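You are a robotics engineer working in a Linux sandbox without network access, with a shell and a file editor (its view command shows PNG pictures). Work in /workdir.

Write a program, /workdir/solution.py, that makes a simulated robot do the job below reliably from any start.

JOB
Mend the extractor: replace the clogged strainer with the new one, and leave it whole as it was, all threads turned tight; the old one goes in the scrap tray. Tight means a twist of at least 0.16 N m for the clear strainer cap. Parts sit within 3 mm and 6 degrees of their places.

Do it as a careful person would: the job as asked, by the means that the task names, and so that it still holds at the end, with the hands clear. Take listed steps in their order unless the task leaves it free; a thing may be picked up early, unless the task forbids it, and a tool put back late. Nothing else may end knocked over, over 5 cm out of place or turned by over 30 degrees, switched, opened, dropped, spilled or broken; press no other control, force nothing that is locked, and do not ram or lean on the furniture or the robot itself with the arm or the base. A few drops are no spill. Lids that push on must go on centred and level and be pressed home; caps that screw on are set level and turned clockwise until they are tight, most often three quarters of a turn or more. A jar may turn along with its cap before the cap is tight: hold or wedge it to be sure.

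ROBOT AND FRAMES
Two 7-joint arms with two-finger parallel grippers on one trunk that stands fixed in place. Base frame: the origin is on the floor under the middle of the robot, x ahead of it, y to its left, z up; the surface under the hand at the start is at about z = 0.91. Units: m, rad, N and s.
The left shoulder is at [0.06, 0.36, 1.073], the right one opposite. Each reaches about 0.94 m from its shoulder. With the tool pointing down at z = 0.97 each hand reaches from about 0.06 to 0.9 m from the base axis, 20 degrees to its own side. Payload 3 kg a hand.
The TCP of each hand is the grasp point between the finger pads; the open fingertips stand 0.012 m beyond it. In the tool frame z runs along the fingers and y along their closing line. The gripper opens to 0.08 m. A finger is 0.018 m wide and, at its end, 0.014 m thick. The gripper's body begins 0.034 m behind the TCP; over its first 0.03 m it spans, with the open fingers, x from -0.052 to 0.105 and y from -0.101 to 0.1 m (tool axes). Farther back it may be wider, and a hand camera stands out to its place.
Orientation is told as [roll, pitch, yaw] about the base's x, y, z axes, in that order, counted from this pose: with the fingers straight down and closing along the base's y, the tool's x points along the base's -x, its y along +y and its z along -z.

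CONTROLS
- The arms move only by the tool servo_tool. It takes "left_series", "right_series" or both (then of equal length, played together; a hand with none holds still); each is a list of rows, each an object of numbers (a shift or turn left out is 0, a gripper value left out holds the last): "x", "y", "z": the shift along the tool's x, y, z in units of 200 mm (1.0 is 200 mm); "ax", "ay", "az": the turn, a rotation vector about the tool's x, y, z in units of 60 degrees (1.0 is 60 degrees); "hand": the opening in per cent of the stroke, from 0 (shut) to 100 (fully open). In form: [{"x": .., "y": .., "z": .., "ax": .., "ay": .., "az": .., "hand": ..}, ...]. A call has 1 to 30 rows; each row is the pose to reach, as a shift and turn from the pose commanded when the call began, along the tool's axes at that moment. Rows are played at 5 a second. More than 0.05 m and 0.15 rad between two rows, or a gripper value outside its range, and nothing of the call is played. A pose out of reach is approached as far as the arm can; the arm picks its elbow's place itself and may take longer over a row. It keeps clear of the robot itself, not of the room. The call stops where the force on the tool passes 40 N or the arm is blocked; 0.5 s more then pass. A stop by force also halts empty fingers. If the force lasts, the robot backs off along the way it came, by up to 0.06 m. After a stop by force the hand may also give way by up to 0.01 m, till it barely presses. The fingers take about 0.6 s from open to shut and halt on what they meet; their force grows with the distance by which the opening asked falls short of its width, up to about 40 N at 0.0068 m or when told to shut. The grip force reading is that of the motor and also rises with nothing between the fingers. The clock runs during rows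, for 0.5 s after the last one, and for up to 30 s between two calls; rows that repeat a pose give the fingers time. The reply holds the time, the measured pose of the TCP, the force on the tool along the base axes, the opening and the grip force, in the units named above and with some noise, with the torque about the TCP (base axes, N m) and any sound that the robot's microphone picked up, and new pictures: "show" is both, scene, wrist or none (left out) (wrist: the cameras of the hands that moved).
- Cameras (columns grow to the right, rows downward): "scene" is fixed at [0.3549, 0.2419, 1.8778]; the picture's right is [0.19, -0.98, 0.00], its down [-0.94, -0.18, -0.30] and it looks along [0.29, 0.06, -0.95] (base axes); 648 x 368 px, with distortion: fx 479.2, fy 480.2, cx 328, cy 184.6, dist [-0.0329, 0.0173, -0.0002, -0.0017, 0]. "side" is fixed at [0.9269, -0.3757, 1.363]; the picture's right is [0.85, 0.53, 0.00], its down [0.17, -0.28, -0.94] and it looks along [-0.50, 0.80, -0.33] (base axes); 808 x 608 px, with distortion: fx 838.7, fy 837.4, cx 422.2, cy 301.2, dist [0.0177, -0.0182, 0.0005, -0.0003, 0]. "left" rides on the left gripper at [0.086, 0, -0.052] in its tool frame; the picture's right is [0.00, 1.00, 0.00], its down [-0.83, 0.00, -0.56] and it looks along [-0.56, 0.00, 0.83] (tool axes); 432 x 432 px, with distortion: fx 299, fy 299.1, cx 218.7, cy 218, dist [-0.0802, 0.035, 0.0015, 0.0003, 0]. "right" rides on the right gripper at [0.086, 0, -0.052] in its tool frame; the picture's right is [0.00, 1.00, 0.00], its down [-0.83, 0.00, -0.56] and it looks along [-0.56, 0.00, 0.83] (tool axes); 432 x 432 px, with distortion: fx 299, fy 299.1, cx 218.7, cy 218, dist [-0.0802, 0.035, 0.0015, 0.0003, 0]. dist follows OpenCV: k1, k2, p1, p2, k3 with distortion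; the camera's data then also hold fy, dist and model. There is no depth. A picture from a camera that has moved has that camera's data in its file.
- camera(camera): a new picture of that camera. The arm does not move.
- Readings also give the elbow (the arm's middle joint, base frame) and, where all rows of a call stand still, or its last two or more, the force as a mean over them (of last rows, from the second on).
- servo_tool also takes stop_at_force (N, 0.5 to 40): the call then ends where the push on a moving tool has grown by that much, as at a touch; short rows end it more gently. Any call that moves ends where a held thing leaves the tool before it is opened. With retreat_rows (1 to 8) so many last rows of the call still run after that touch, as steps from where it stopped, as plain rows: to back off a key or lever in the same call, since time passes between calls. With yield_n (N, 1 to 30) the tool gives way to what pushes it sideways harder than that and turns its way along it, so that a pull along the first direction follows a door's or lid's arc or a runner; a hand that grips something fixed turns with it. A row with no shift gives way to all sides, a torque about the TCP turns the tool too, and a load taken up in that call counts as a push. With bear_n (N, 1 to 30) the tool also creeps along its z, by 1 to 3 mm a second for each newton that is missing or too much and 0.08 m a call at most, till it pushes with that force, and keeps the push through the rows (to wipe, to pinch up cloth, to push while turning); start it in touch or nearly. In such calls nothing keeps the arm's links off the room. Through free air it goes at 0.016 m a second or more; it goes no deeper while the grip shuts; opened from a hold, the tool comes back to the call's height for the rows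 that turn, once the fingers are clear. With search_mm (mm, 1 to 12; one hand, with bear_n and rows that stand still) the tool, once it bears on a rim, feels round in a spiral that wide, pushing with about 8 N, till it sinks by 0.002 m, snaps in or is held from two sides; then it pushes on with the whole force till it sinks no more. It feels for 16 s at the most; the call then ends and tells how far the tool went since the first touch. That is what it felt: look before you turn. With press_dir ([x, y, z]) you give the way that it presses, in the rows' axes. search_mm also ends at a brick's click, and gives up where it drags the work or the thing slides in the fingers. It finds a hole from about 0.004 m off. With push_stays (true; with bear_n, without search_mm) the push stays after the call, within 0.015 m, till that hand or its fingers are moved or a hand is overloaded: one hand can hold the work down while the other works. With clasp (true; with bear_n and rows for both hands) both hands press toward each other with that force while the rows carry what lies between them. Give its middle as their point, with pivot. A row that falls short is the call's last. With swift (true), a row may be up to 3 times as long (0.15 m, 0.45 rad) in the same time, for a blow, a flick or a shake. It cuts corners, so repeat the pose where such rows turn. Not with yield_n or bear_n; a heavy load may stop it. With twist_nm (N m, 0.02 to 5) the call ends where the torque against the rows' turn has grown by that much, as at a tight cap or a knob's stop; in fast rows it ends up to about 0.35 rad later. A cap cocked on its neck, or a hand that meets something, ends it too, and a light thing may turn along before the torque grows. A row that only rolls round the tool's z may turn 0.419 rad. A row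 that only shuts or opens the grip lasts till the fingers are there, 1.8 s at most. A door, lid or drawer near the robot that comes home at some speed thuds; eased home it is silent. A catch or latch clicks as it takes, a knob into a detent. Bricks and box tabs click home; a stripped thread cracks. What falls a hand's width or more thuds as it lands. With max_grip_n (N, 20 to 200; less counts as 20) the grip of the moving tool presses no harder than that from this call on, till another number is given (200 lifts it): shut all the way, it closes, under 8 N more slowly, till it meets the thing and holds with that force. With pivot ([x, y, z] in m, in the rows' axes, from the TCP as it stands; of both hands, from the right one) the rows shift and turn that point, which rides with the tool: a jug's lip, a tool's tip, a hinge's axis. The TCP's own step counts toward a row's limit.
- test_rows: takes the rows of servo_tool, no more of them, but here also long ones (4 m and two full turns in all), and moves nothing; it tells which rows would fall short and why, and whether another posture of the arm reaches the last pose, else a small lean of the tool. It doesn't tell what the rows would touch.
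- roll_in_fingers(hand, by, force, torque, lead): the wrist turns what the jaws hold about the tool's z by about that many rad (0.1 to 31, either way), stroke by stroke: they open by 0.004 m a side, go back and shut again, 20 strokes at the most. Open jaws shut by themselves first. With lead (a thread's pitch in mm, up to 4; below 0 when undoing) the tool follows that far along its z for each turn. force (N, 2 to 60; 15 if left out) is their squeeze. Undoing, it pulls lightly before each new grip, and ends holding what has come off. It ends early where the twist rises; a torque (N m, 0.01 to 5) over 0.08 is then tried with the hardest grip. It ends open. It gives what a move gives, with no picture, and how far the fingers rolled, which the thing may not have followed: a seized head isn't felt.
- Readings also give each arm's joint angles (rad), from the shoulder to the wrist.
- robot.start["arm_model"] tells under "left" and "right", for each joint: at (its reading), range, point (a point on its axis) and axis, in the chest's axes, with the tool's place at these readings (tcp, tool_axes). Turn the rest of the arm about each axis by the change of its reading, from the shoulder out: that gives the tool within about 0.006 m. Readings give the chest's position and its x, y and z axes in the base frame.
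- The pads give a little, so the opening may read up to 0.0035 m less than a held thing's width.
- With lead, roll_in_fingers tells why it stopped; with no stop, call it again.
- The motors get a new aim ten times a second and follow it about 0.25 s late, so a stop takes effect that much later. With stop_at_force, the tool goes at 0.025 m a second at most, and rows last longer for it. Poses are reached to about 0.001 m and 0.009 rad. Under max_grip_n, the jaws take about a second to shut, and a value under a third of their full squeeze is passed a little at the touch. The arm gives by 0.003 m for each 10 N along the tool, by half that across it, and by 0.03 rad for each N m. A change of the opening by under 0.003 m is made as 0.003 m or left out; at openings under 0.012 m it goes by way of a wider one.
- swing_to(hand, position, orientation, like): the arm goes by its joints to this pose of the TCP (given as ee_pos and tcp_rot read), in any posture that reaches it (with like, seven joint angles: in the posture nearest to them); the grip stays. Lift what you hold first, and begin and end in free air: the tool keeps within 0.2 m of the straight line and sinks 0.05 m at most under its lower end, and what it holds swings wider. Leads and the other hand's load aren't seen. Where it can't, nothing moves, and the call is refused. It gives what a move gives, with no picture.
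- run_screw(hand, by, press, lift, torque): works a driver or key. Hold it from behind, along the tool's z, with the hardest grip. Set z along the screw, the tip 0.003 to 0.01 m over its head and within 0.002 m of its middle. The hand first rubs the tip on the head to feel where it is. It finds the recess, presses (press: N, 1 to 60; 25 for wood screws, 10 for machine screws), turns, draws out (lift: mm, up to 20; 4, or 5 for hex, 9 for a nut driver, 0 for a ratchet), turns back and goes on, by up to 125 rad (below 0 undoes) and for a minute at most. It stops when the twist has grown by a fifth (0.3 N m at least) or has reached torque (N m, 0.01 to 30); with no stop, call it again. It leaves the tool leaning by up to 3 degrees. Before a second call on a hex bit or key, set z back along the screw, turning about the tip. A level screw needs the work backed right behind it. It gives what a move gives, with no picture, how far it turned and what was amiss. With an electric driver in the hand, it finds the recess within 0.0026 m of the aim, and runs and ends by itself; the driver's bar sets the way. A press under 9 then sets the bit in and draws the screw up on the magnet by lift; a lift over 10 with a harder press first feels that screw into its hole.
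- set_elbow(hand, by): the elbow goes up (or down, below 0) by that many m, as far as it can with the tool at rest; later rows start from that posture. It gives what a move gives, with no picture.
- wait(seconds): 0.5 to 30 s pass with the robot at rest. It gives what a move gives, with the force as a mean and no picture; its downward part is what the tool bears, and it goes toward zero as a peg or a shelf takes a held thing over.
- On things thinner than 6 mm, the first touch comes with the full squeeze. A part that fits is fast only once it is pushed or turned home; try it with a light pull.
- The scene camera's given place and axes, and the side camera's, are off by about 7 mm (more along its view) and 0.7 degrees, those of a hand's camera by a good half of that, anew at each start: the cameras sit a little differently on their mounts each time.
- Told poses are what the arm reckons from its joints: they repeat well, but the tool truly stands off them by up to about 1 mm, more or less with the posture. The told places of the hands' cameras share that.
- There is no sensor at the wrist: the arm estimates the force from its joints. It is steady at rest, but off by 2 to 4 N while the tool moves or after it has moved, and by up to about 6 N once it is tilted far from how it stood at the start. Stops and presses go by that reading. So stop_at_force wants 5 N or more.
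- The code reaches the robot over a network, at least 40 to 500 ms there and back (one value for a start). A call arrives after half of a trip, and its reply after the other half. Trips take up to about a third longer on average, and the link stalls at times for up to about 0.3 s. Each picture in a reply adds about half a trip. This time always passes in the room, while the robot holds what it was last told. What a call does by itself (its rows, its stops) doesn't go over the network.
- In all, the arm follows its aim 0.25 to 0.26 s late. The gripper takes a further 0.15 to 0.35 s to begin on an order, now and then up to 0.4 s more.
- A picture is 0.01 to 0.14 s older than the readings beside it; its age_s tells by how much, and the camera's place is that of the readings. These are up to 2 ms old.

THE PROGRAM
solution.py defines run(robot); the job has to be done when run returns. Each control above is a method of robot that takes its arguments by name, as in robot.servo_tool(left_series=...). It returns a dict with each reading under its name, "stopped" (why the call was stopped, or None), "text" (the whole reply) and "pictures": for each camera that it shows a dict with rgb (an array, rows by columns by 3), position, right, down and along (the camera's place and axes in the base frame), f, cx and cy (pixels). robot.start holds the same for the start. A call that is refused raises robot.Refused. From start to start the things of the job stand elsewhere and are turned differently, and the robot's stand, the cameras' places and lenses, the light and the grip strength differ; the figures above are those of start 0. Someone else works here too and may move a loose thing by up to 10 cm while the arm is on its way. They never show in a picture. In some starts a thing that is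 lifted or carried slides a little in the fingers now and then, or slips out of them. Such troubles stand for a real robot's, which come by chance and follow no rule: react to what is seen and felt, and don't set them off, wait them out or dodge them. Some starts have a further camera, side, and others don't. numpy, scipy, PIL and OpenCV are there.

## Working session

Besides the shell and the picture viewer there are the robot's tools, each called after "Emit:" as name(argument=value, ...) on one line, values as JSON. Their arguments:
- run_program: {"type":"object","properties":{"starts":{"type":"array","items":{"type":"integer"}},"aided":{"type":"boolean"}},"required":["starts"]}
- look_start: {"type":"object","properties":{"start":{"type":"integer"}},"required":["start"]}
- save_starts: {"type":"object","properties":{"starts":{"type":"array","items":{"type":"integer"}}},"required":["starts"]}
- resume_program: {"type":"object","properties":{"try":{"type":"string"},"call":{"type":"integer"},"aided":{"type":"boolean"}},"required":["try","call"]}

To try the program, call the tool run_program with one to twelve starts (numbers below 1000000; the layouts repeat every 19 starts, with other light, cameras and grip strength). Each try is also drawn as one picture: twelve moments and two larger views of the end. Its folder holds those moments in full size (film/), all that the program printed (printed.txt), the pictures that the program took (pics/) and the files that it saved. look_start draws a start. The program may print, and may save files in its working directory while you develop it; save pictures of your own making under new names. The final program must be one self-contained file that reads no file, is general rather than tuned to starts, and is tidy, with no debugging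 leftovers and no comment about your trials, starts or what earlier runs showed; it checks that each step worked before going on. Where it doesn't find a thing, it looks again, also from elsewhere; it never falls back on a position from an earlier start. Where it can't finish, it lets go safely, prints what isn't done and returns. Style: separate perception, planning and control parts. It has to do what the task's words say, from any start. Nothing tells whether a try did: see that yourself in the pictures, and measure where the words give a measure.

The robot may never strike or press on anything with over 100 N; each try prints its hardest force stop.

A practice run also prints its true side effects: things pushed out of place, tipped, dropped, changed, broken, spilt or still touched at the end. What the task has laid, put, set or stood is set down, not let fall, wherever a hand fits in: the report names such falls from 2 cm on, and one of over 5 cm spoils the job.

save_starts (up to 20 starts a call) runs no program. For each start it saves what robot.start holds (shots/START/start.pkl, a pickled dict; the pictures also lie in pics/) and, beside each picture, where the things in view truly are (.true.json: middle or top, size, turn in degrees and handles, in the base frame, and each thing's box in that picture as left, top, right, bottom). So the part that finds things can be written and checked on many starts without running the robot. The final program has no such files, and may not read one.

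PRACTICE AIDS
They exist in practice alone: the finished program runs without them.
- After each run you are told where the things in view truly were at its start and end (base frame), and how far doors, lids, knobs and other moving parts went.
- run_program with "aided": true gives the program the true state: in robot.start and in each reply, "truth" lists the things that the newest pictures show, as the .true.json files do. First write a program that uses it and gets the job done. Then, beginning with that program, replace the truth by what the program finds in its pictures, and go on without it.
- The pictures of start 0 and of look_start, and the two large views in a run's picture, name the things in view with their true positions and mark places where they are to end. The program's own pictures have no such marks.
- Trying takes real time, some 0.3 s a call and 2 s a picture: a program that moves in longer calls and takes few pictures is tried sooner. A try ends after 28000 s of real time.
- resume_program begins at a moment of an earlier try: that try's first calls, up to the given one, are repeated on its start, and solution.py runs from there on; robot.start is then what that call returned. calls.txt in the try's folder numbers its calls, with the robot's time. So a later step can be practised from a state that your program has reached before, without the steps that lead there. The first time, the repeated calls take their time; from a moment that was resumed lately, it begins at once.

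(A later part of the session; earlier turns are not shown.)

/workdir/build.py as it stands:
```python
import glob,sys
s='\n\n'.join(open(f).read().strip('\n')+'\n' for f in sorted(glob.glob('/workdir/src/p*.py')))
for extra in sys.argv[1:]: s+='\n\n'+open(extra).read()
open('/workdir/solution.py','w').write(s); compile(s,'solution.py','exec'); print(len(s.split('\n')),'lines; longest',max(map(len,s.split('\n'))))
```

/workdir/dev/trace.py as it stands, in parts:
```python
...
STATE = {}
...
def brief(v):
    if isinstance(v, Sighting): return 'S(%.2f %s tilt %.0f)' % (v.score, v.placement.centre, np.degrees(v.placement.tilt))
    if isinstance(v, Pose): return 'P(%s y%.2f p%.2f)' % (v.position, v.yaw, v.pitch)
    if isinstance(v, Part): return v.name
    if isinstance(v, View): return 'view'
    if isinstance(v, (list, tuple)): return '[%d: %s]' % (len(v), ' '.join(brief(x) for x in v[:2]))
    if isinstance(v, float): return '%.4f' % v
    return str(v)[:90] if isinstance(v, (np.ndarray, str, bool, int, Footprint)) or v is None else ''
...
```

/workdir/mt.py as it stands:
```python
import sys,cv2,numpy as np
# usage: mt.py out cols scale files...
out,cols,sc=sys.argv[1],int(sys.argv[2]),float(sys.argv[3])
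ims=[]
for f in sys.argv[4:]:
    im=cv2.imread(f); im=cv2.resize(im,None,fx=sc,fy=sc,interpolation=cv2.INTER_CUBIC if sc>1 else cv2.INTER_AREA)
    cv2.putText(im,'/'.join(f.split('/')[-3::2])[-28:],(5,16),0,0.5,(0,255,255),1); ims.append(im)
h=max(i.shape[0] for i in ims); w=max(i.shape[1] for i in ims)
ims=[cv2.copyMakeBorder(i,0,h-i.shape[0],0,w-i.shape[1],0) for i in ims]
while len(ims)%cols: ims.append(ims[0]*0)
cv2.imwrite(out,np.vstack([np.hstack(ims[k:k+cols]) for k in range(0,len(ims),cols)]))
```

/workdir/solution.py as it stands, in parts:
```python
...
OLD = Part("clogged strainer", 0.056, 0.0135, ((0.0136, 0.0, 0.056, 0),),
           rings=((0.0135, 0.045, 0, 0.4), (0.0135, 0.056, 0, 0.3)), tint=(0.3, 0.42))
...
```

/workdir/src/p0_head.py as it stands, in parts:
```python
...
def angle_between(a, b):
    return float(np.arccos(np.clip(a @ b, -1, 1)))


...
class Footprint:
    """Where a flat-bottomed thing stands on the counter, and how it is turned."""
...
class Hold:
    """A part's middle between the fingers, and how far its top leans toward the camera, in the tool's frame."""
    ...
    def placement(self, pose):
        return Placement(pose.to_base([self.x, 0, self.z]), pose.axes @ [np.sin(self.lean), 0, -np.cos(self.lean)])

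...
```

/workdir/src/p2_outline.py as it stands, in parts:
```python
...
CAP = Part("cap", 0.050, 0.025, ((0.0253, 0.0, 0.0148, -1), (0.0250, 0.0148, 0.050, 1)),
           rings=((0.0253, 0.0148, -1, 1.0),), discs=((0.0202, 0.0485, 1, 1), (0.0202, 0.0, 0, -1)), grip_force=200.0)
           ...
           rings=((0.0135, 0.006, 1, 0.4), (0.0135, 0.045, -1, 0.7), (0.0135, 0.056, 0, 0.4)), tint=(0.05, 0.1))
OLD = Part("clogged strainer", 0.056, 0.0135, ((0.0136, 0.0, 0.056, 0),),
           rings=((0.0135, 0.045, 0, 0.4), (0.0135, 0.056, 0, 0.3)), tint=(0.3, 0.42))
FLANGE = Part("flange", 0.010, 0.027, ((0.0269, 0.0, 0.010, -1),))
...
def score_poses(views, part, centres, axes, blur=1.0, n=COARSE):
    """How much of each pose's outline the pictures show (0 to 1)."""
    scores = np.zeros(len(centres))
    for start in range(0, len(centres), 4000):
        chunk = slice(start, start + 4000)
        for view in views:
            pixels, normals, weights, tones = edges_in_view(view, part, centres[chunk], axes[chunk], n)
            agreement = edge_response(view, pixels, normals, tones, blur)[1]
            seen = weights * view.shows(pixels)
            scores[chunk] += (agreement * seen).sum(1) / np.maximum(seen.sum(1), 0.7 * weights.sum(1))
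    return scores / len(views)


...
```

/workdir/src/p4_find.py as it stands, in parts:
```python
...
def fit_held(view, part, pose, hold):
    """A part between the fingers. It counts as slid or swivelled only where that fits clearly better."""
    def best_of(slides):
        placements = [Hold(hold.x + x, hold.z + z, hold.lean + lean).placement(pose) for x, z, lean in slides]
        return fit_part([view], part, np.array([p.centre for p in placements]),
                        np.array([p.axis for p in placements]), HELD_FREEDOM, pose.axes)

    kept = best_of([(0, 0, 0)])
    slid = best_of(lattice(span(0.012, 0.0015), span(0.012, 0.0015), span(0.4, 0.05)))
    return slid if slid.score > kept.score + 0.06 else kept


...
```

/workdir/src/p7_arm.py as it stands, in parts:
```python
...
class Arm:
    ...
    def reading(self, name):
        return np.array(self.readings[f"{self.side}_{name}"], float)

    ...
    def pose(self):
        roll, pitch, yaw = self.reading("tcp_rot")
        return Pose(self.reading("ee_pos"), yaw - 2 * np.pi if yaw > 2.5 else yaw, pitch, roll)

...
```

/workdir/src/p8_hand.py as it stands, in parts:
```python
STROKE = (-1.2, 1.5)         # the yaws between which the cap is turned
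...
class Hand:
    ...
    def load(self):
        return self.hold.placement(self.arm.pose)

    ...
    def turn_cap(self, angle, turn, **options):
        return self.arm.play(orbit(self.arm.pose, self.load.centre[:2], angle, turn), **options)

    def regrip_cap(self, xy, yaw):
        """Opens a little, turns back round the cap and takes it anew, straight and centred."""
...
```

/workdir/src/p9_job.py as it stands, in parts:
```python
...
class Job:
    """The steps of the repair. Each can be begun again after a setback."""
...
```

```bash
cd /workdir; P=runs/013_start208/pics; python3 mt.py v/a.png 4 0.75 $P/127_left.png $P/139_left.png $P/141_left.png $P/143_left.png $P/146_left.png $P/150_left.png $P/152_left.png $P/156_left.png; for n in 139 141 143 146 150; do python3 -c "
import json;d=json.load(open('$P/${n}_left.json'));print($n,d['position'],d['along'])"; done; grep -n "" runs/013_start205/log.txt | sed -n '/lower  -> .*y1.50/,$p' | tail -22 | cut -c1-230
```

```text
139 [0.5089, 0.2594, 1.2986] [0.3898, -0.0001, -0.9209]
141 [0.7119, 0.4564, 1.0888] [0.0361, -0.5617, -0.8266]
143 [0.6152, 0.3154, 1.0927] [0.5457, 0.1657, -0.8215]
146 [0.7443, 0.232, 1.0869] [-0.1411, 0.5354, -0.8328]
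150 [0.5518, 0.1694, 1.2808] [0.4756, -0.001, -0.8797]
```

View /workdir/v/a.png

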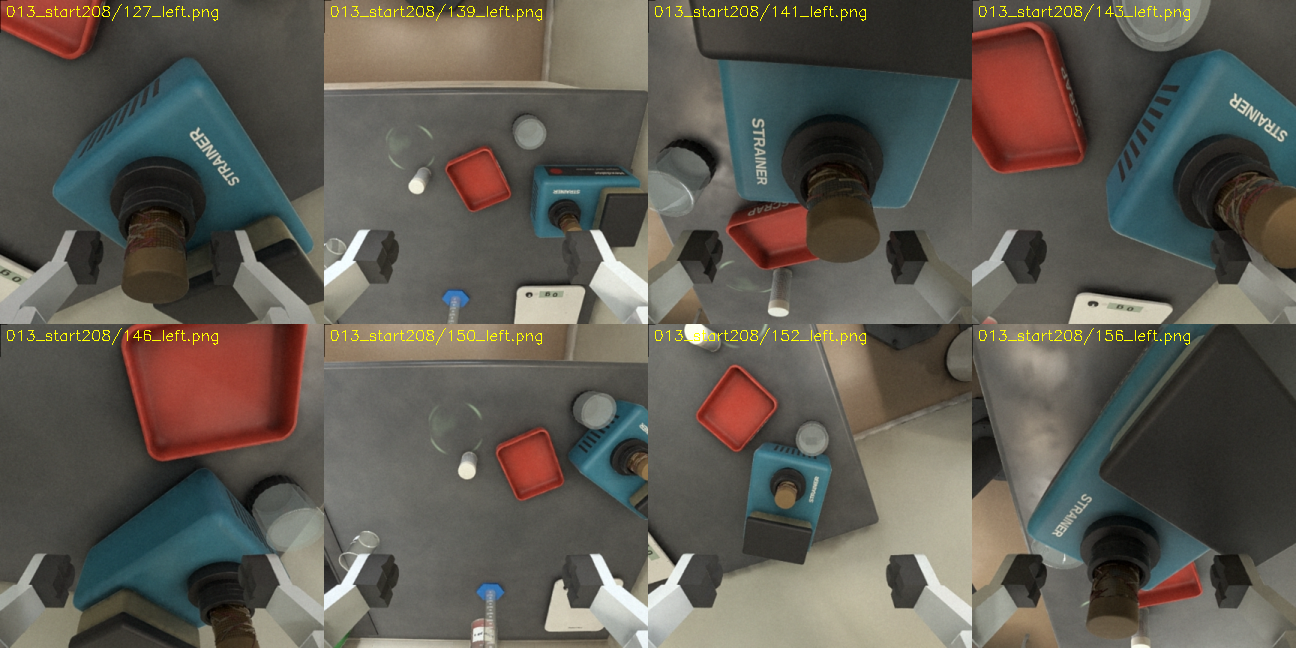

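```bash
cd /workdir; for s in 205 207; do echo == $s; grep -E "calibrate_mount|flange|regrip|start_thread|lower|fit_held cap|check_hold|grip cap|fit_freely|stop stopped in row .* torque|cap_is_free" runs/013_start$s/log.txt | cut -c1-200 | sed 's/the force on the tool changed.*\[\]//' ; done
```

```text
== 205
  35.6 fit_near flange with cap -> S(0.87 [0.63   0.393  1.0151] tilt 0)  (4s)
  35.6 calibrate_mount  -> [2: [ 0.0019 -0.001  -0.0033  0.0018 -0.0049  0.0078] S(0.87 [0.63   0.393  1.0151] tilt 0)]  (9s)
  74.5 grip cap -> None | P([0.6301 0.3924 1.0345] y1.51 p-0.00) w 0.0491 F [-1.9  0.4  0.1] Tz 0.06 hold 0.0000 0.0140 -0.003 foot 0.0854 (5s)
0.10   76.8 cap_is_free  -> False | P([0.6301 0.3924 1.0345] y1.51 p-0.00) w 0.0491 F [-2.6  0.5 -0.4] Tz 0.10 hold 0.0000 0.0140 -0.003 foot 0.0854 (4s)
  90.5 regrip_cap  -> None | P([0.6298 0.3925 1.0344] y-1.20 p0.00) w 0.0491 F [ 0.6 -0.1  1.3] Tz -0.19 hold 0.0000 0.0140 0.000 foot 0.0853 (11s)
-0.04   98.6 cap_is_free  -> False | P([0.63   0.3916 1.036 ] y1.51 p0.00) w 0.0491 F [-1.3 -1.4  0. ] Tz -0.04 hold 0.0000 0.0140 0.000 foot 0.0869 (4s)
 112.4 regrip_cap  -> None | P([0.6299 0.3924 1.0353] y-1.19 p-0.01) w 0.0493 F [ 0.6 -0.1  0.1] Tz -0.05 hold 0.0000 0.0140 0.000 foot 0.0862 (13s)
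-0.02  120.4 cap_is_free  -> False | P([0.6299 0.3916 1.037 ] y1.50 p-0.01) w 0.0493 F [-1.7 -2.  -1.1] Tz -0.02 hold 0.0000 0.0140 0.000 foot 0.0879 (4s)
 133.3 regrip_cap  -> None | P([0.6296 0.3926 1.0371] y-1.20 p-0.00) w 0.0493 F [ 0.5  0.1 -0.7] Tz -0.07 hold 0.0000 0.0140 0.000 foot 0.0880 (12s)
-0.14  141.4 cap_is_free  -> False | P([0.6299 0.3914 1.0387] y1.50 p-0.00) w 0.0493 F [-1.  -2.5 -0.3] Tz -0.14 hold 0.0000 0.0140 0.000 foot 0.0896 (5s)
 155.1 regrip_cap  -> None | P([0.6297 0.3923 1.0381] y-1.19 p0.00) w 0.0493 F [-0.2  0.2  0.9] Tz 0.06 hold 0.0000 0.0140 0.000 foot 0.0890 (11s)
 163.2 cap_is_free  -> False | P([0.6298 0.3916 1.04  ] y1.50 p0.00) w 0.0493 F [-1.8  0.  -1.6] Tz 0.05 hold 0.0000 0.0140 0.000 foot 0.0909 (4s)
 176.8 regrip_cap  -> None | P([0.6298 0.3927 1.0394] y-1.20 p0.00) w 0.0494 F [-0.6  0.9 -0.7] Tz -0.12 hold 0.0000 0.0140 0.000 foot 0.0903 (11s)
 184.0 cap_is_free  -> True | P([0.6297 0.3925 1.0441] y1.50 p-0.00) w 0.0494 F [-0.5  0.1 -0.8] Tz -0.13 hold 0.0000 0.0140 0.000 foot 0.0950 (2s)
 191.9 fit_held cap -> S(0.83 [0.7142 0.2736 0.972 ] tilt 0)  (1s)
 191.9 check_hold  -> view | P([0.7141 0.2723 0.9836] y1.60 p0.00) w 0.0496 F [-0.2  1.   0.2] Tz -0.04 hold 0.0000 0.0140 0.000 foot 0.0345 (1s)
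 200.7 lower  -> -0.0021 | P([0.7145 0.2735 0.947 ] y1.61 p0.00) w 0.0496 F [-1.   1.2  0.1] Tz 0.07 hold 0.0000 0.0140 0.000 foot -0.0021 (13s)
 233.6 check_hold  -> view | P([0.5049 0.1998 1.0792] y0.90 p0.00) w 0.0267 F [-0.3  1.8 -0.6] Tz -0.03 hold -0.0035 0.0185 -0.005 foot 0.1225 (1s)
 238.7 check_hold  -> view | P([0.5022 0.1975 0.9948] y0.20 p-0.00) w 0.0267 F [ 0.   0.7 -0.3] Tz 0.06 hold -0.0035 0.0185 -0.005 foot 0.0381 (1s)
 244.8 lower  -> -0.0009 | P([0.5028 0.1977 0.9598] y0.20 p-0.00) w 0.0267 F [ 0.8 -1.1  0.5] Tz -0.02 hold -0.0035 0.0185 -0.005 foot 0.0031 (9s)
 276.6 check_hold  -> view | P([0.6295 0.3936 1.0893] y0.21 p0.00) w 0.0267 F [ 0.1 -0.3 -0.6] Tz -0.10 hold -0.0004 0.0168 -0.002 foot 0.1343 (2s)
 276.6 fit_near flange -> S(0.88 [0.6303 0.3929 0.989 ] tilt 0)  (0s)
 279.7 check_hold  -> view | P([0.6299 0.3928 1.0634] y0.20 p-0.01) w 0.0267 F [-0.9  0.5  0. ] Tz -0.07 hold -0.0004 0.0168 -0.002 foot 0.1084 (1s)
 288.2 lower  -> -0.0008 | P([0.63   0.3929 1.0292] y0.21 p0.00) w 0.0266 F [-0.7  0.4  1.3] Tz 0.05 hold -0.0004 0.0168 -0.002 foot 0.0742 (12s)
 291.4 fit_near flange -> S(0.73 [0.6301 0.3929 0.9901] tilt 0)  (0s)
 404.9 grip cap -> None | P([0.6665 0.2171 0.9486] y0.20 p0.00) w 0.0498 F [ 0.7  0.4 -0.1] Tz 0.12 hold 0.0000 0.0139 0.002 foot -0.0005 (4s)
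 413.2 fit_held cap -> S(0.62 [0.6302 0.394  1.0892] tilt 0)  (1s)
 413.2 check_hold  -> view | P([0.6302 0.3928 1.1027] y1.50 p0.00) w 0.0498 F [-0.2 -0.1 -0.7] Tz -0.16 hold -0.0012 0.0135 0.007 foot 0.1540 (2s)
 413.2 fit_near flange -> S(0.73 [0.63   0.3933 0.9887] tilt 0)  (0s)
 416.3 fit_held cap -> S(0.58 [0.6295 0.3928 1.062 ] tilt 0)  (1s)
 416.3 check_hold  -> view | P([0.6298 0.3919 1.0749] y1.50 p0.00) w 0.0498 F [-0.3  0.3 -0.7] Tz -0.05 hold -0.0012 0.0135 0.007 foot 0.1262 (2s)
 424.6 lower  -> 0.0001 | P([0.63   0.3919 1.0418] y1.51 p0.00) w 0.0498 F [-1.1 -0.3  0.6] Tz 0.16 hold -0.0012 0.0135 0.007 foot 0.0931 (15s)
 430.4 start_thread  -> None | P([0.6298 0.3921 1.0403] y-1.21 p0.00) w 0.0498 F [-0.1 -2.8  3.6] Tz 0.12 hold -0.0012 0.0135 0.007 foot 0.0916 (9s)
 444.9 regrip_cap  -> None | P([0.6301 0.3929 1.0413] y1.50 p0.00) w 0.0498 F [ 0.   0.  -0.4] Tz -0.01 hold 0.0000 0.0140 0.000 foot 0.0922 (13s)
 474.8 regrip_cap  -> None | P([0.6291 0.3936 1.0394] y1.50 p0.01) w 0.0497 F [-3.3 -0.3  0. ] Tz 0.01 hold 0.0000 0.0140 0.000 foot 0.0903 (13s)
 504.9 regrip_cap  -> None | P([0.6279 0.3931 1.0376] y1.50 p0.01) w 0.0494 F [-9.1 -0.6  1.5] Tz -0.09 hold 0.0000 0.0140 0.000 foot 0.0885 (14s)
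 537.0 regrip_cap  -> None | P([0.6281 0.3931 1.0351] y1.50 p-0.00) w 0.0490 F [-6.6  2.2 -0.3] Tz -0.08 hold 0.0000 0.0140 0.000 foot 0.0860 (14s)
 548.5   stop stopped in row 22 (left hand): the torque grew by the amount asked; the commanded pose is now the measured one [] P([0.6268 0.3905 1.034 ] y-0.23 p-0.00) [-5.2 -0.5 -0.5]
 570.3 fit_freely cap -> S(0.65 [0.624  0.3923 1.0198] tilt 2)  (1s)
== 207
  32.2 fit_near flange with cap -> S(0.87 [0.7306 0.3923 1.0156] tilt 0)  (10s)
  32.2 calibrate_mount  -> [2: [-0.0015 -0.0024  0.006  -0.0022  0.0044  0.0038] S(0.87 [0.7308 0.3924 1.0154] tilt 0)]  (17s)
  68.5 grip cap -> None | P([0.7305 0.3924 1.0341] y1.50 p0.00) w 0.0490 F [-0.2 -0.3  0.2] Tz 0.03 hold 0.0004 0.0133 0.000 foot 0.0854 (5s)
0.02   70.4 cap_is_free  -> False | P([0.7305 0.3924 1.0341] y1.50 p0.00) w 0.0490 F [-1.6 -0.5  0.2] Tz 0.02 hold 0.0004 0.0133 0.000 foot 0.0854 (3s)
  83.4 regrip_cap  -> None | P([0.7301 0.3922 1.035 ] y-1.20 p-0.00) w 0.0493 F [-0.6 -0.1  0. ] Tz 0.01 hold 0.0000 0.0140 0.000 foot 0.0856 (12s)
0.03   91.0 cap_is_free  -> False | P([0.7304 0.39   1.0367] y1.50 p-0.00) w 0.0493 F [-1.8 -3.4  0.2] Tz 0.03 hold 0.0000 0.0140 0.000 foot 0.0873 (3s)
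 104.4 regrip_cap  -> None | P([0.7303 0.3916 1.0367] y-1.20 p0.00) w 0.0493 F [-0.3 -0.4  0.7] Tz 0.07 hold 0.0000 0.0140 0.000 foot 0.0873 (13s)
-0.12  112.0 cap_is_free  -> False | P([0.7305 0.391  1.0386] y1.50 p0.00) w 0.0493 F [-0.8 -3.3  0.4] Tz -0.12 hold 0.0000 0.0140 0.000 foot 0.0892 (4s)
 124.7 regrip_cap  -> None | P([0.7303 0.392  1.0382] y-1.20 p0.00) w 0.0493 F [-2.6 -1.4 -0.3] Tz 0.07 hold 0.0000 0.0140 0.000 foot 0.0888 (11s)
 132.4 cap_is_free  -> False | P([0.7305 0.3904 1.0401] y1.50 p-0.00) w 0.0493 F [-2.7 -2.2 -0.4] Tz 0.01 hold 0.0000 0.0140 0.000 foot 0.0907 (4s)
 145.2 regrip_cap  -> None | P([0.7298 0.3925 1.0406] y-1.19 p0.01) w 0.0493 F [ 0.9 -0.1  0.1] Tz 0.09 hold 0.0000 0.0140 0.000 foot 0.0912 (11s)
 152.8 cap_is_free  -> False | P([0.7304 0.3897 1.0423] y1.51 p0.00) w 0.0493 F [ 0.2 -3.5 -0.5] Tz 0.00 hold 0.0000 0.0140 0.000 foot 0.0929 (3s)
 166.4 regrip_cap  -> None | P([0.73   0.392  1.0423] y-1.20 p-0.00) w 0.0493 F [-0.2  0.7  0.8] Tz 0.07 hold 0.0000 0.0140 0.000 foot 0.0929 (10s)
 173.1 cap_is_free  -> True | P([0.7307 0.3916 1.0466] y1.50 p-0.00) w 0.0493 F [-1.6 -1.3 -0.1] Tz 0.06 hold 0.0000 0.0140 0.000 foot 0.0972 (2s)
 180.3 fit_held cap -> S(0.67 [0.7473 0.2658 0.9692] tilt 2)  (1s)
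 180.3 check_hold  -> view | P([0.747  0.2643 0.9837] y1.30 p0.01) w 0.0496 F [-0.1 -0.9 -0.2] Tz 0.12 hold 0.0000 0.0140 0.000 foot 0.0343 (1s)
 188.2 lower  -> 0.0006 | P([0.7472 0.2641 0.95  ] y1.29 p-0.00) w 0.0496 F [ 0.5 -0.7  0.1] Tz 0.08 hold 0.0000 0.0140 0.000 foot 0.0006 (12s)
 216.2 check_hold  -> view | P([0.6022 0.2729 1.08  ] y0.90 p0.00) w 0.0269 F [ 1.1  1.1 -0.9] Tz -0.11 hold -0.0029 0.0179 -0.000 foot 0.1236 (1s)
 220.6 check_hold  -> view | P([0.5986 0.2711 0.9942] y0.21 p-0.00) w 0.0269 F [-0.3  0.4  0.2] Tz 0.04 hold -0.0029 0.0179 -0.000 foot 0.0379 (1s)
 228.5 lower  -> -0.0010 | P([0.5984 0.2709 0.9594] y0.20 p0.00) w 0.0269 F [ 0.7  0.2 -0.2] Tz 0.10 hold -0.0029 0.0179 -0.000 foot 0.0030 (11s)
 258.0 check_hold  -> view | P([0.7312 0.3925 1.0907] y0.21 p-0.00) w 0.0266 F [-0.7  0.1 -0.2] Tz -0.04 hold 0.0002 0.0163 0.002 foot 0.1360 (1s)
 258.0 fit_near flange -> S(0.88 [0.7308 0.3922 0.9897] tilt 0)  (0s)
 260.8 check_hold  -> view | P([0.7313 0.3927 1.0635] y0.20 p0.00) w 0.0266 F [-0.2  0.8  0. ] Tz 0.05 hold 0.0002 0.0163 0.002 foot 0.1088 (1s)
 268.7 lower  -> -0.0002 | P([0.7317 0.3925 1.0295] y0.20 p0.00) w 0.0266 F [-0.2  1.2  0.5] Tz 0.04 hold 0.0002 0.0163 0.002 foot 0.0748 (11s)
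 271.6 fit_near flange -> S(0.75 [0.7308 0.3922 0.9904] tilt 0)  (0s)
 292.1 grip cap -> None | P([0.7483 0.2654 0.9491] y1.30 p-0.01) w 0.0493 F [-0.1  1.  -0.4] Tz 0.03 hold -0.0002 0.0139 -0.005 foot -0.0002 (3s)
 298.6 fit_held cap -> S(0.54 [0.7318 0.3917 1.0893] tilt 0)  (2s)
 298.6 check_hold  -> view | P([0.7314 0.3913 1.103 ] y1.50 p-0.01) w 0.0493 F [-0.4  0.3 -0.5] Tz -0.03 hold -0.0002 0.0139 -0.005 foot 0.1537 (2s)
 298.6 fit_near flange -> S(0.73 [0.7307 0.3922 0.9903] tilt 0)  (0s)
 301.3 fit_held cap -> S(0.53 [0.7309 0.3921 1.0622] tilt 1)  (2s)
 301.3 check_hold  -> view | P([0.7309 0.3919 1.0756] y1.50 p0.00) w 0.0493 F [-0.2 -0.4  0.2] Tz -0.06 hold -0.0002 0.0139 -0.005 foot 0.1263 (2s)
 308.8 lower  -> 0.0011 | P([0.7305 0.3919 1.0434] y1.50 p-0.01) w 0.0493 F [-0.4  0.6  0.7] Tz 0.08 hold -0.0002 0.0139 -0.005 foot 0.0941 (12s)
 314.5 start_thread  -> None | P([0.731  0.3905 1.0416] y-1.20 p-0.00) w 0.0493 F [-1.  -2.3  5.2] Tz 0.12 hold -0.0002 0.0139 -0.005 foot 0.0923 (8s)
 327.6 regrip_cap  -> None | P([0.7307 0.3925 1.0419] y1.51 p-0.00) w 0.0490 F [-0.1  0.1  0.2] Tz -0.09 hold 0.0000 0.0140 0.000 foot 0.0925 (10s)
 358.8 regrip_cap  -> None | P([0.7296 0.3922 1.0396] y1.50 p0.00) w 0.0487 F [-5.2  0.8  0.4] Tz 0.01 hold 0.0000 0.0140 0.000 foot 0.0902 (12s)
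 388.5 regrip_cap  -> None | P([0.7289 0.3921 1.0379] y1.50 p0.00) w 0.0487 F [-8.7 -1.   1.1] Tz 0.01 hold 0.0000 0.0140 0.000 foot 0.0885 (15s)
 418.8 regrip_cap  -> None | P([0.7287 0.3929 1.0371] y1.50 p0.00) w 0.0493 F [-6.1  1.5  0.7] Tz 0.03 hold 0.0000 0.0140 0.000 foot 0.0877 (15s)
 430.7   stop stopped in row 20 (left hand): the torque grew by the amount asked; the commanded pose is now the measured one [] P([0.7283 0.3881 1.036 ] y-0.15 p0.01) [-1.4  0.9  0.6]
 463.5 fit_freely cap -> S(0.66 [0.7251 0.3897 1.0205] tilt 1)  (1s)
```

```bash
cd /workdir; grep -n " 430.4 s\| 424.6 s" runs/013_start205/calls.txt; grep -n " 314.5 s" runs/013_start207/calls.txt; head -3 runs/013_start205/calls.txt; grep -l roll_in runs/*/solution.py; grep -n "roll_in" -r dev | head; ls dev
```

```text
184:184 424.6 s servo_tool
185:185 430.4 s servo_tool
166:166 314.5 s servo_tool
1 2.9 s servo_tool
2 3.3 s camera
3 8.5 s servo_tool
runs/004_start0/solution.py
dev/e2.py:6:        L.note(robot.roll_in_fingers(hand='left',by=-3.0,force=30,lead=-3)); L.log('roll'); L.extra(); L.pic(); show(L,'cap','extr','clog')
aid1.py
base.py
cal1.pkl
cal1.py
cal2.pkl
cal2.py
cal3.pkl
cal3.py
cam.py
common.py
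crops.py
dims.py
drop1.py
e1.py
e2.py
e3.py
e4.py
e5.py
pos.py
show.py
t_held.py
t_local.py
t_misc.py
t_scene.py
t_search.py
trace.py
troub.py
```

```bash
cd /workdir; cat > dev/x_tight.py <<'E'
def run(robot):
    job = STATE['job'] = Job(robot)
    sc, hand, arm = job.scene, job.hand, job.arm
    p = arm.pose.position
    neck = np.array([.6301,.3929]) if p[0]<.7 else np.array([.7308,.3922])
    sc.counter = .9101; sc.extractor = Footprint(neck, np.pi/2); sc.tray = Footprint(np.array([.5,.2]),0)
    hand.part, hand.hold = CAP, Hold(0,0.014,0)
    for k in range(3):
        hand.regrip_cap(neck, STROKE[1])
        for j in range(6):
            hand.turn_cap(-.45, .11)
            print(k, j, brief(arm.pose), arm.reading('contact_force').round(1), arm.reading('ft_torque').round(2))
E
python3 build.py dev/trace.py dev/x_tight.py
```

```text
1602 lines; longest 235
```

Emit:
resume_program(try="013_start205", call=185)

```text
start 205: the program ran to its end; ended at 506 s after 36 calls; force stops 0; side effects: ex cap is still touched; picture: runs/014_start205/film.png
truly, at the start (base frame, m): strainer middle [0.615, 0.213, 0.938], turned 26.0 degrees; clear strainer cap middle [0.63, 0.392, 1.02], turned -90.0 degrees; clogged strainer middle [0.63, 0.392, 1.013], turned -90.0 degrees; scrap top [0.506, 0.198, 0.914], turned 84.0 degrees; scrap tray middle [0.506, 0.198, 0.922], turned 84.0 degrees; dirty beaker middle [0.78, -0.09, 0.946], turned -30.0 degrees
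truly, at the end (base frame, m): strainer middle [0.63, 0.393, 1.013], turned 25.0 degrees; clear strainer cap middle [0.63, 0.392, 1.022], turned 143.0 degrees; clogged strainer middle [0.504, 0.198, 0.942], turned -131.0 degrees; scrap top [0.506, 0.198, 0.914], turned 84.0 degrees; extractor middle [0.63, 0.435, 0.964], turned -90.0 degrees; scrap tray middle [0.506, 0.198, 0.922], turned 84.0 degrees; kitchen scale tare button middle [0.914, 0.365, 0.929], slid to -0.0 (shut 0.0, open 0.002); top wide drawer middle [0.672, 0.225, 0.752], slid to 0.0 (shut 0.0, open 0.42); medium measuring cylinder middle [0.95, 0.18, 1.01], turned -90.0 degrees; kitchen scale middle [1.0, 0.42, 0.919], turned -90.0 degrees
truly, parts that move: kitchen scale tare button slides from 0 (shut) to 2 (open) mm: -0 at the start, -0 to -0 on the way, -0 at the end; top wide drawer slides from 0 (shut) to 420 (open) mm: 0 at the start, 0 to 0 on the way, 0 at the end; middle wide drawer slides from 0 (shut) to 420 (open) mm: 0 at the start, 0 to 0 on the way, 0 at the end
0 0 P([0.6303 0.3925 1.0403] y1.04 p0.00) [-1.1 -0.2 -0.4] [-0.07 -0.13 -0.11]
0 1 P([0.6308 0.3925 1.0401] y0.60 p0.00) [ 2.3 -0.2 -0.4] [-0.17 -0.19 -0.03]
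0 2 P([0.631  0.3921 1.0399] y0.15 p0.01) [ 2.2 -1.  -0.6] [ 0.17  0.13 -0.02]
0 3 P([0.6307 0.3917 1.0398] y-0.30 p0.01) [ 1.1 -1.8  0.8] [-0.23 -0.1  -0.05]
0 4 P([0.6305 0.3914 1.0395] y-0.75 p0.01) [ 2.  -2.   0.6] [-0.2  -0.17  0.  ]
0 5 P([0.6302 0.391  1.0391] y-1.20 p0.01) [ 1.5 -2.8  0.6] [-0.09  0.1  -0.04]
1 0 P([0.6304 0.3929 1.0388] y1.04 p-0.00) [ 2.3 -0.5 -0.7] [-0.01 -0.19 -0.14]
1 1 P([0.6307 0.3925 1.0384] y0.59 p-0.00) [ 3.3 -0.7 -0.2] [-0.04  0.   -0.07]
1 2 P([0.6309 0.392  1.0382] y0.15 p-0.00) [ 2.8  0.  -0.1] [-0.05 -0.06  0.06]
1 3 P([0.6309 0.3916 1.0377] y-0.30 p-0.00) [ 2.  -2.4 -0.5] [ 0.03 -0.04  0.11]
1 4 P([0.6307 0.3912 1.0374] y-0.76 p-0.00) [ 1.3 -2.  -0.6] [-0.06 -0.1  -0.03]
1 5 P([0.6304 0.3908 1.0373] y-1.21 p-0.00) [-0.2 -3.4  0.7] [-0.11  0.02 -0.08]
2 0 P([0.6305 0.3926 1.0368] y1.05 p0.00) [ 0.7 -0.4  0.4] [-0.02 -0.04  0.03]
2 1 P([0.6308 0.3924 1.0366] y0.60 p0.00) [-1.2 -2.6 -0.7] [-0.06 -0.16 -0.11]
2 2 P([0.6307 0.392  1.0361] y0.15 p0.00) [ 1.1 -2.3  0.5] [-0.14 -0.19  0.  ]
2 3 P([0.6307 0.3917 1.0358] y-0.30 p0.00) [ 1.2 -2.7 -0.2] [-0.08 -0.05 -0.14]
2 4 P([0.6304 0.3914 1.0354] y-0.76 p0.00) [ 2.4 -3.5  0.9] [0.03 0.03 0.05]
2 5 P([0.6302 0.3912 1.0351] y-1.21 p0.00) [-2.3 -3.4  0.2] [ 0.11  0.14 -0.03]
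```

```bash
cd /workdir; cat dev/common.py; cat dev/t_held.py; cat runs/013_start208/pics/139_left.json; ls runs/013_start208/pics/*.png | tr '\n' ' ' | sed 's#runs/013_start208/pics/##g'
```

```text
import pickle,glob,sys,time
MIN_EXTRACTOR_SCORE=MIN_TRAY_SCORE=0
for f in sorted(glob.glob('/workdir/src/p[0-5]*.py')): exec(compile(open(f).read(),f,'exec'))
np.set_printoptions(precision=2,suppress=True,linewidth=200)
key=lambda s:int(s.split('start')[1])
RUNS=sorted(glob.glob('/workdir/runs/009_start*')+glob.glob('/workdir/runs/010_start*')+['/workdir/runs/008_start1'],key=key)
DROPS=sorted(glob.glob('/workdir/runs/011_start*'),key=key)
def data(r): return pickle.load(open(r+'/data.pkl','rb'))
NAMES={'clear strainer cap':CAP,'strainer':NEW,'clogged strainer':OLD}
def draw(v,part,c,a,im=None,S=3,col=(0,255,0)):
    if im is None: im=cv2.resize(v.rgb,None,fx=S,fy=S,interpolation=cv2.INTER_CUBIC)
    px,nm,w,t=edges_in_view(v,part,c[None],a[None],20)
    for p,ww in zip(px[0],w[0]):
        if ww>0: cv2.circle(im,tuple(np.round((p+.5)*S-.5).astype(int).tolist()),1,col,-1)
    return im
def pose_of(e):
    r,p,y=Rotation.from_matrix(e['R']*[-1,1,-1]).as_euler('xyz'); return Pose(e['p'],y,p,r)
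def staged(D):
    stage=0; order=['clear strainer cap','clogged strainer','strainer','clear strainer cap']; prev=''
    for e in D[10:-1]:
        if e['tag']=='hover' and prev in('left','socket'): stage+=1
        prev=e['tag']; yield stage,order[stage],e
def tile(ims,cols,out='/workdir/v/a.png'):
    ims=list(ims)
    while len(ims)%cols: ims.append(ims[0]*0)
    cv2.imwrite(out,np.vstack([np.hstack(ims[k:k+cols]) for k in range(0,len(ims),cols)])[...,::-1])
def hv(e,x=None): return hand_view(e['pic'],x,pose_of(e),e['w'])
def scene_of(e,D,cc):
    K=e['known']; t=K['scrap']
    return Scene(cc[2]-.105,cc[1]+.168,Footprint(cc[:2],np.pi/2),Footprint(np.array(t['top'][:2]),np.radians(t['yaw'])))
from common import *
cal=pickle.load(open('cal2.pkl','rb')); out=[]
ST=int(sys.argv[1])
for r in RUNS:
    D=data(r); x,cc=cal[r]; c=np.array(D[0]['known']['clear strainer cap']['centre']); bias=cc-[*c[:2],1.015]
    for stage,name,e in staged(D):
        if stage==ST and e['tag'] in('lifted','carried','above'):
            part=NAMES[name]; v=hv(e,x); t=e['known'][name]; tc=np.array(t['centre'])+bias; pose=pose_of(e)
            h0=Hold(0,part.height/2-(0.013 if part is CAP else .01),0); s=fit_held(v,part,pose,h0); h=Hold.of(s.placement,pose); ht=Hold.of(Placement(tc,UP),pose)
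            err=np.array([(h.x-np.sin(h.lean)*part.height/2-ht.x)*1e3,(h.z-ht.z)*1e3,np.degrees(h.lean),t['tilt'],s.score])
            im=draw(v,part,s.placement.centre,s.placement.axis,S=2); im[cv2.resize(v.usable,None,fx=2,fy=2)==0]//=2; im=draw(v,part,tc,UP,im,S=2,col=(255,0,0))[400:864,232:632].copy()
            cv2.putText(im,r[-5:]+str(err.round(1)),(2,15),0,.5,(255,255,0),1); out.append((abs(err[0])+abs(abs(err[2])-err[3])*.5,im,err))
out.sort(key=lambda o:-o[0]); tile([o[1] for o in out[:8]],4)
E=np.array([o[2] for o in out]); print(np.percentile(E,[0,10,50,90,100],axis=0))
{"position": [0.5089, 0.2594, 1.2986], "right": [-0.0023, 1.0, -0.0011], "down": [0.9209, 0.0026, 0.3898], "along": [0.3898, -0.0001, -0.9209], "f": 299.0, "cx": 218.7, "cy": 218.0, "fy": 299.1, "dist": [-0.0802, 0.035, 0.0015, 0.0003, 0], "model": "radial", "age_s": 0.025}000_left.png 000_right.png 000_scene.png 000_side.png 002_scene.png 004_left.png 007_left.png 009_left.png 012_left.png 014_left.png 017_left.png 019_left.png 022_left.png 025_left.png 027_left.png 032_left.png 034_left.png 041_left.png 108_left.png 115_left.png 118_left.png 120_left.png 127_left.png 139_left.png 141_left.png 143_left.png 146_left.png 150_left.png 152_left.png 156_left.png 158_left.png 160_left.png 164_left.png 166_left.png 168_left.png 172_left.png 174_left.png 178_left.png 180_left.png 182_left.png 184_left.png 186_left.png 190_left.png 192_left.png 194_left.png 198_left.png 200_left.png 206_left.png 213_left.png 216_left.png 222_left.png 225_left.png 228_left.png 234_left.png 240_left.png 242_left.png 249_left.png 252_left.png 254_left.png 260_left.png 268_left.png 274_left.png 277_left.png 280_left.png 282_left.png 284_left.png 288_left.png 290_left.png 293_left.png 295_left.png 297_left.png 299_left.png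 303_left.png 305_left.png 307_left.png 311_left.png 313_left.png 319_left.png 325_left.png 327_left.png 382_left.png 384_left.png 386_left.png 
```

```bash
cd /workdir/dev; python3 t_held.py 1; cd ..; P=runs/013_start208/pics; python3 mt.py v/b.png 3 1 $P/206_left.png $P/213_left.png $P/216_left.png
```

```text
[[ -9.55  -3.76 -19.98   0.     0.48]
 [ -2.25  -0.74  -1.1    0.     0.56]
 [ -1.69   1.05  -0.49   0.     0.66]
 [ -0.64   1.9    1.91   1.     0.7 ]
 [  0.36   9.07  22.14   1.     0.71]]
```

View /workdir/v/a.png

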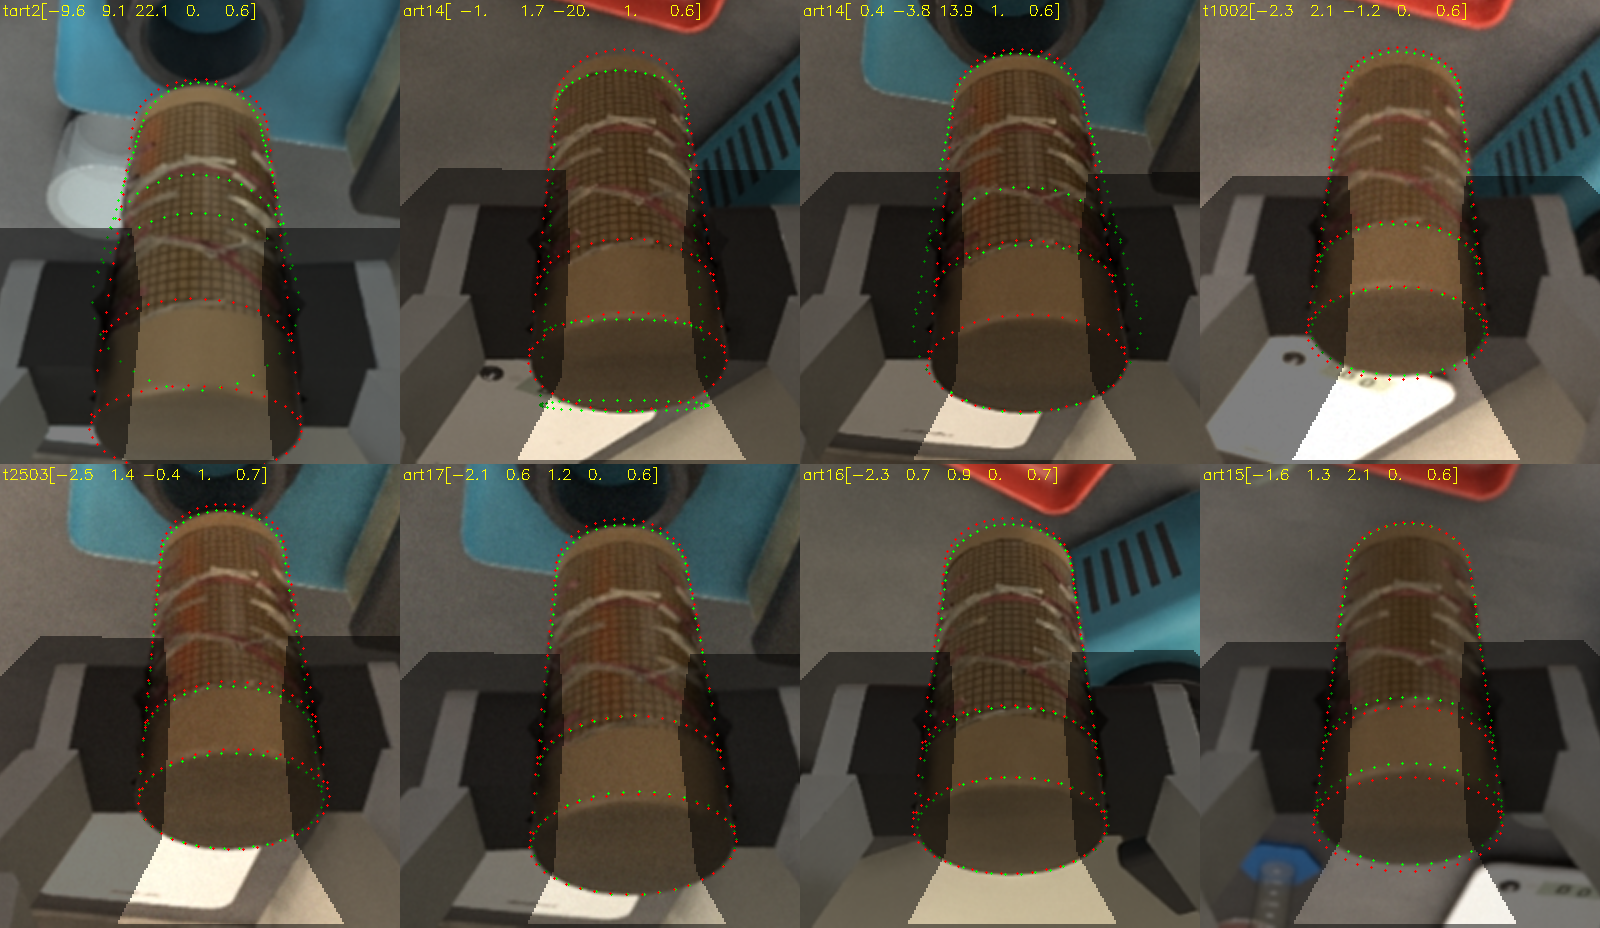

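View /workdir/v/b.png

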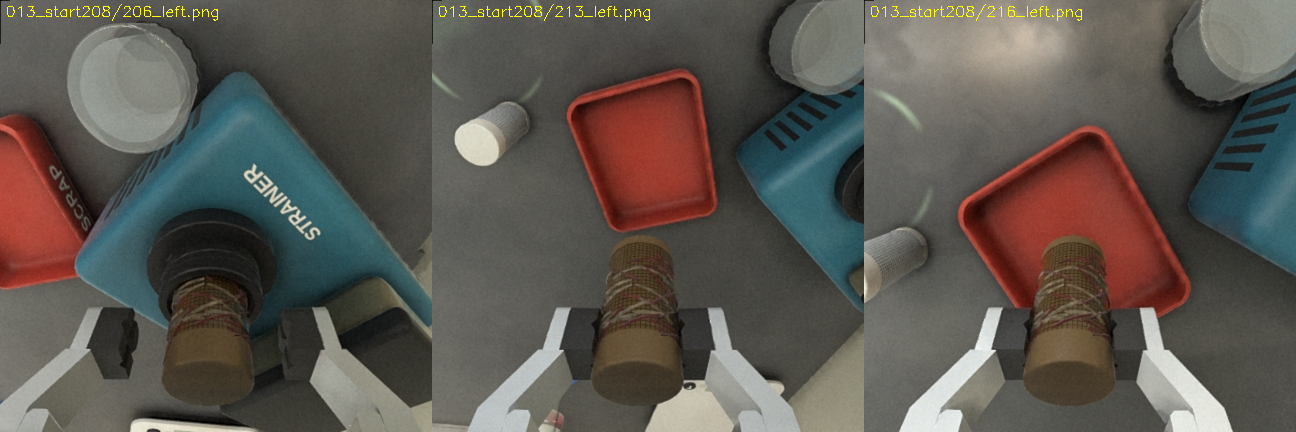

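```bash
cd /workdir; python3 - <<'E'
import re
def sub(f,a,b):
    s=open(f).read(); assert s.count(a)==1,(f,a,s.count(a)); open(f,'w').write(s.replace(a,b))
sub('src/p2_outline.py','''((0.0136, 0.0, 0.056, 0),),
           rings=((0.0135, 0.045, 0, 0.4), (0.0135, 0.056, 0, 0.3))''','''((0.0132, 0.0, 0.045, 0), (0.0136, 0.045, 0.056, 0)),
           rings=((0.0132, 0.006, 0, 0.3), (0.0135, 0.045, 0, 0.5), (0.0135, 0.056, 0, 0.4))''')
sub('src/p2_outline.py','np.maximum(seen.sum(1), 0.7 * weights.sum(1))','np.maximum(seen.sum(1), 0.7 * weights.sum(1) + 1e-9)')
sub('src/p4_find.py','''    """A part between the fingers. It counts as slid or swivelled only where that fits clearly better."""''','''    """A part between the fingers. The farther it would have slid or swivelled, the better that has to fit."""''')
sub('src/p4_find.py','''    return slid if slid.score > kept.score + 0.06 else kept''','''    swivel = angle_between(slid.placement.axis, kept.placement.axis)
    shift = np.linalg.norm(slid.placement.centre - kept.placement.centre)
    return slid if slid.score > kept.score + 0.03 + 0.25 * swivel + 8 * shift else kept''')
E
cd dev; for s in 1 0 2 3; do python3 t_held.py $s; done; python3 t_held.py 1 >/dev/null; cat t_local.py t_search.py
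```

```text
[[-10.21  -4.46  -1.66   0.     0.47]
 [ -1.36  -2.32  -1.44   0.     0.54]
 [ -0.66   0.67  -0.7    0.     0.64]
 [  0.91   1.52   2.67   1.     0.67]
 [  1.7   11.15  21.68   1.     0.68]]
[[ -3.23 -60.12  -3.6    0.     0.03]
 [ -0.73  -1.24  -1.08   0.     0.5 ]
 [  0.     0.08  -0.39   0.     0.6 ]
 [  0.87   0.74   0.41   1.     0.69]
 [ 11.61   5.59   4.9   19.     0.72]]
[[-1.17 -3.75 -1.67  0.    0.49]
 [-1.01 -0.55 -1.41  0.    0.59]
 [-0.41  0.44 -0.91  0.    0.71]
 [ 0.47  1.15  1.1   1.    0.74]
 [ 1.86  1.59  2.99  1.    0.75]]
[[-1.14 -4.17 -2.26  0.    0.42]
 [-0.63 -1.24 -0.67  0.    0.46]
 [ 0.05  0.05 -0.08  0.    0.56]
 [ 0.74  0.65  1.03  1.    0.67]
 [ 1.81  1.03  5.58  1.    0.75]]
from common import *
from collections import defaultdict
cal=pickle.load(open('cal2.pkl','rb')); S=defaultdict(list); rng=np.random.default_rng(0)
def pose_of(e):
    r,p,y=Rotation.from_matrix(e['R']*[-1,1,-1]).as_euler('xyz'); return Pose(e['p'],y,p,r)
for r in RUNS:
    D=data(r); x,cc=cal[r]; c=np.array(D[0]['known']['clear strainer cap']['centre']); bias=cc-[*c[:2],1.015]
    if len(D)<40: continue
    stage=0; order=['clear strainer cap','clogged strainer','strainer','clear strainer cap']; prev=''
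    for e in D[10:-1]:
        if e['tag']=='hover' and prev in('left','socket'): stage+=1
        prev=tag=e['tag']; name=order[stage]; part=NAMES[name]; v=hv(e,x); t=e['known'][name]; tc=np.array(t['centre'])+bias; pose=pose_of(e)
        if tag in('hover','near','around','left','end') and not(stage==0 and tag!='left'):
            if tag=='end': part=CLOSED; tc=cc
            s=fit_upright([v],part,tc+[*rng.uniform(-.008,.008,2),0]); col=surface_colour(v,part,s.placement,part.height-.0055); col2=surface_colour(v,part,s.placement,.025)
            S[stage,tag].append([s.score,*((s.placement.centre-tc)@e['R']*1e3),np.log(col[0]/col[2]),np.log(col.mean()/col2.mean()),col.mean()])
            if tag in('hover','left'):
                s=fit_upright([v],part,tc+[*(.04*heading(rng.uniform(0,7))[:2]),0]); S[stage,tag+'-false'].append([s.score])
        if tag in('gripped','lifted','carried','above','low') and not (stage==0 and tag=='gripped'):
            h0=Hold(0,part.height/2-(0.013 if part is CAP else .01),0); s=fit_held(v,part,pose,h0); h=Hold.of(s.placement,pose); ht=Hold.of(Placement(tc,UP),pose)
            S[stage,tag].append([s.score,(h.x-ht.x)*1e3,(h.z-ht.z)*1e3,abs(np.degrees(h.lean))-t['tilt'],np.degrees(h.lean),(h.x-np.sin(h.lean)*part.height/2)*1e3])
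        if tag in('socket','carried','hover','left') and (stage,tag) in((1,'socket'),(2,'carried'),(3,'carried'),(1,'hover'),(2,'left')):
            tc=cc-[0,0,.025]; s=fit_upright([v],FLANGE,tc+[*rng.uniform(-.008,.008,2),0]); S[stage,tag+' flange'].append([s.score,*((s.placement.centre-tc)@e['R']*1e3)])
            s=fit_upright([v],FLANGE,tc+[*(.04*heading(rng.uniform(0,7))[:2]),0]); S[stage,tag+' flange-false'].append([s.score])
np.set_printoptions(precision=2,suppress=True,linewidth=220)
for k,v in S.items():
    v=np.array(v); print(k,'min',v.min(0),'med',np.median(v,0),'max',v.max(0))
from common import *
cal=pickle.load(open('cal2.pkl','rb')); ims=[]
def rep(S,t): return ' '.join('%.2f(%d,%d°)'%(s.score,1e3*np.linalg.norm(s.placement.centre-t['centre']),np.degrees(s.placement.tilt)) for s in S[:3])
for r in DROPS[int(sys.argv[1])::2]:
    D=data(r); x,cc=cal[r]
    for i,e in enumerate(D):
        if e['tag'].startswith('at:') and D[i-1]['tag']=='over':
            name=e['tag'][3:]; part=NAMES[name]; t=D[i+1]['known'][name]; sc=scene_of(e,D,cc)
            t0=time.time(); G=[search_part([hv(D[k],x)],part,sc,cc,.4) for k in (i-2,i-1)]; t1=time.time()
            V=[hv(D[k],x) for k in (i,i+1)]; S=search_part(V,part,sc,np.array(t['centre'])+[.01,-.01,0],.05)
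            print(r[-7:],name[:7],t['tilt'],'|',rep(G[0],t),'|',rep(G[1],t),'|| ',rep(S,t),head_tint(V[0],part,S[0].placement),'%.0fs %.0fs'%(t1-t0,time.time()-t1),flush=True)
            im=draw(V[0],part,S[0].placement.centre,S[0].placement.axis,S=2); p=(V[0].project(np.array(t['centre']))*2).astype(int).clip(150,714); ims.append(im[p[1]-150:p[1]+150,p[0]-150:p[0]+150])
tile(ims,6,'/workdir/v/s%s.png'%sys.argv[1])
```

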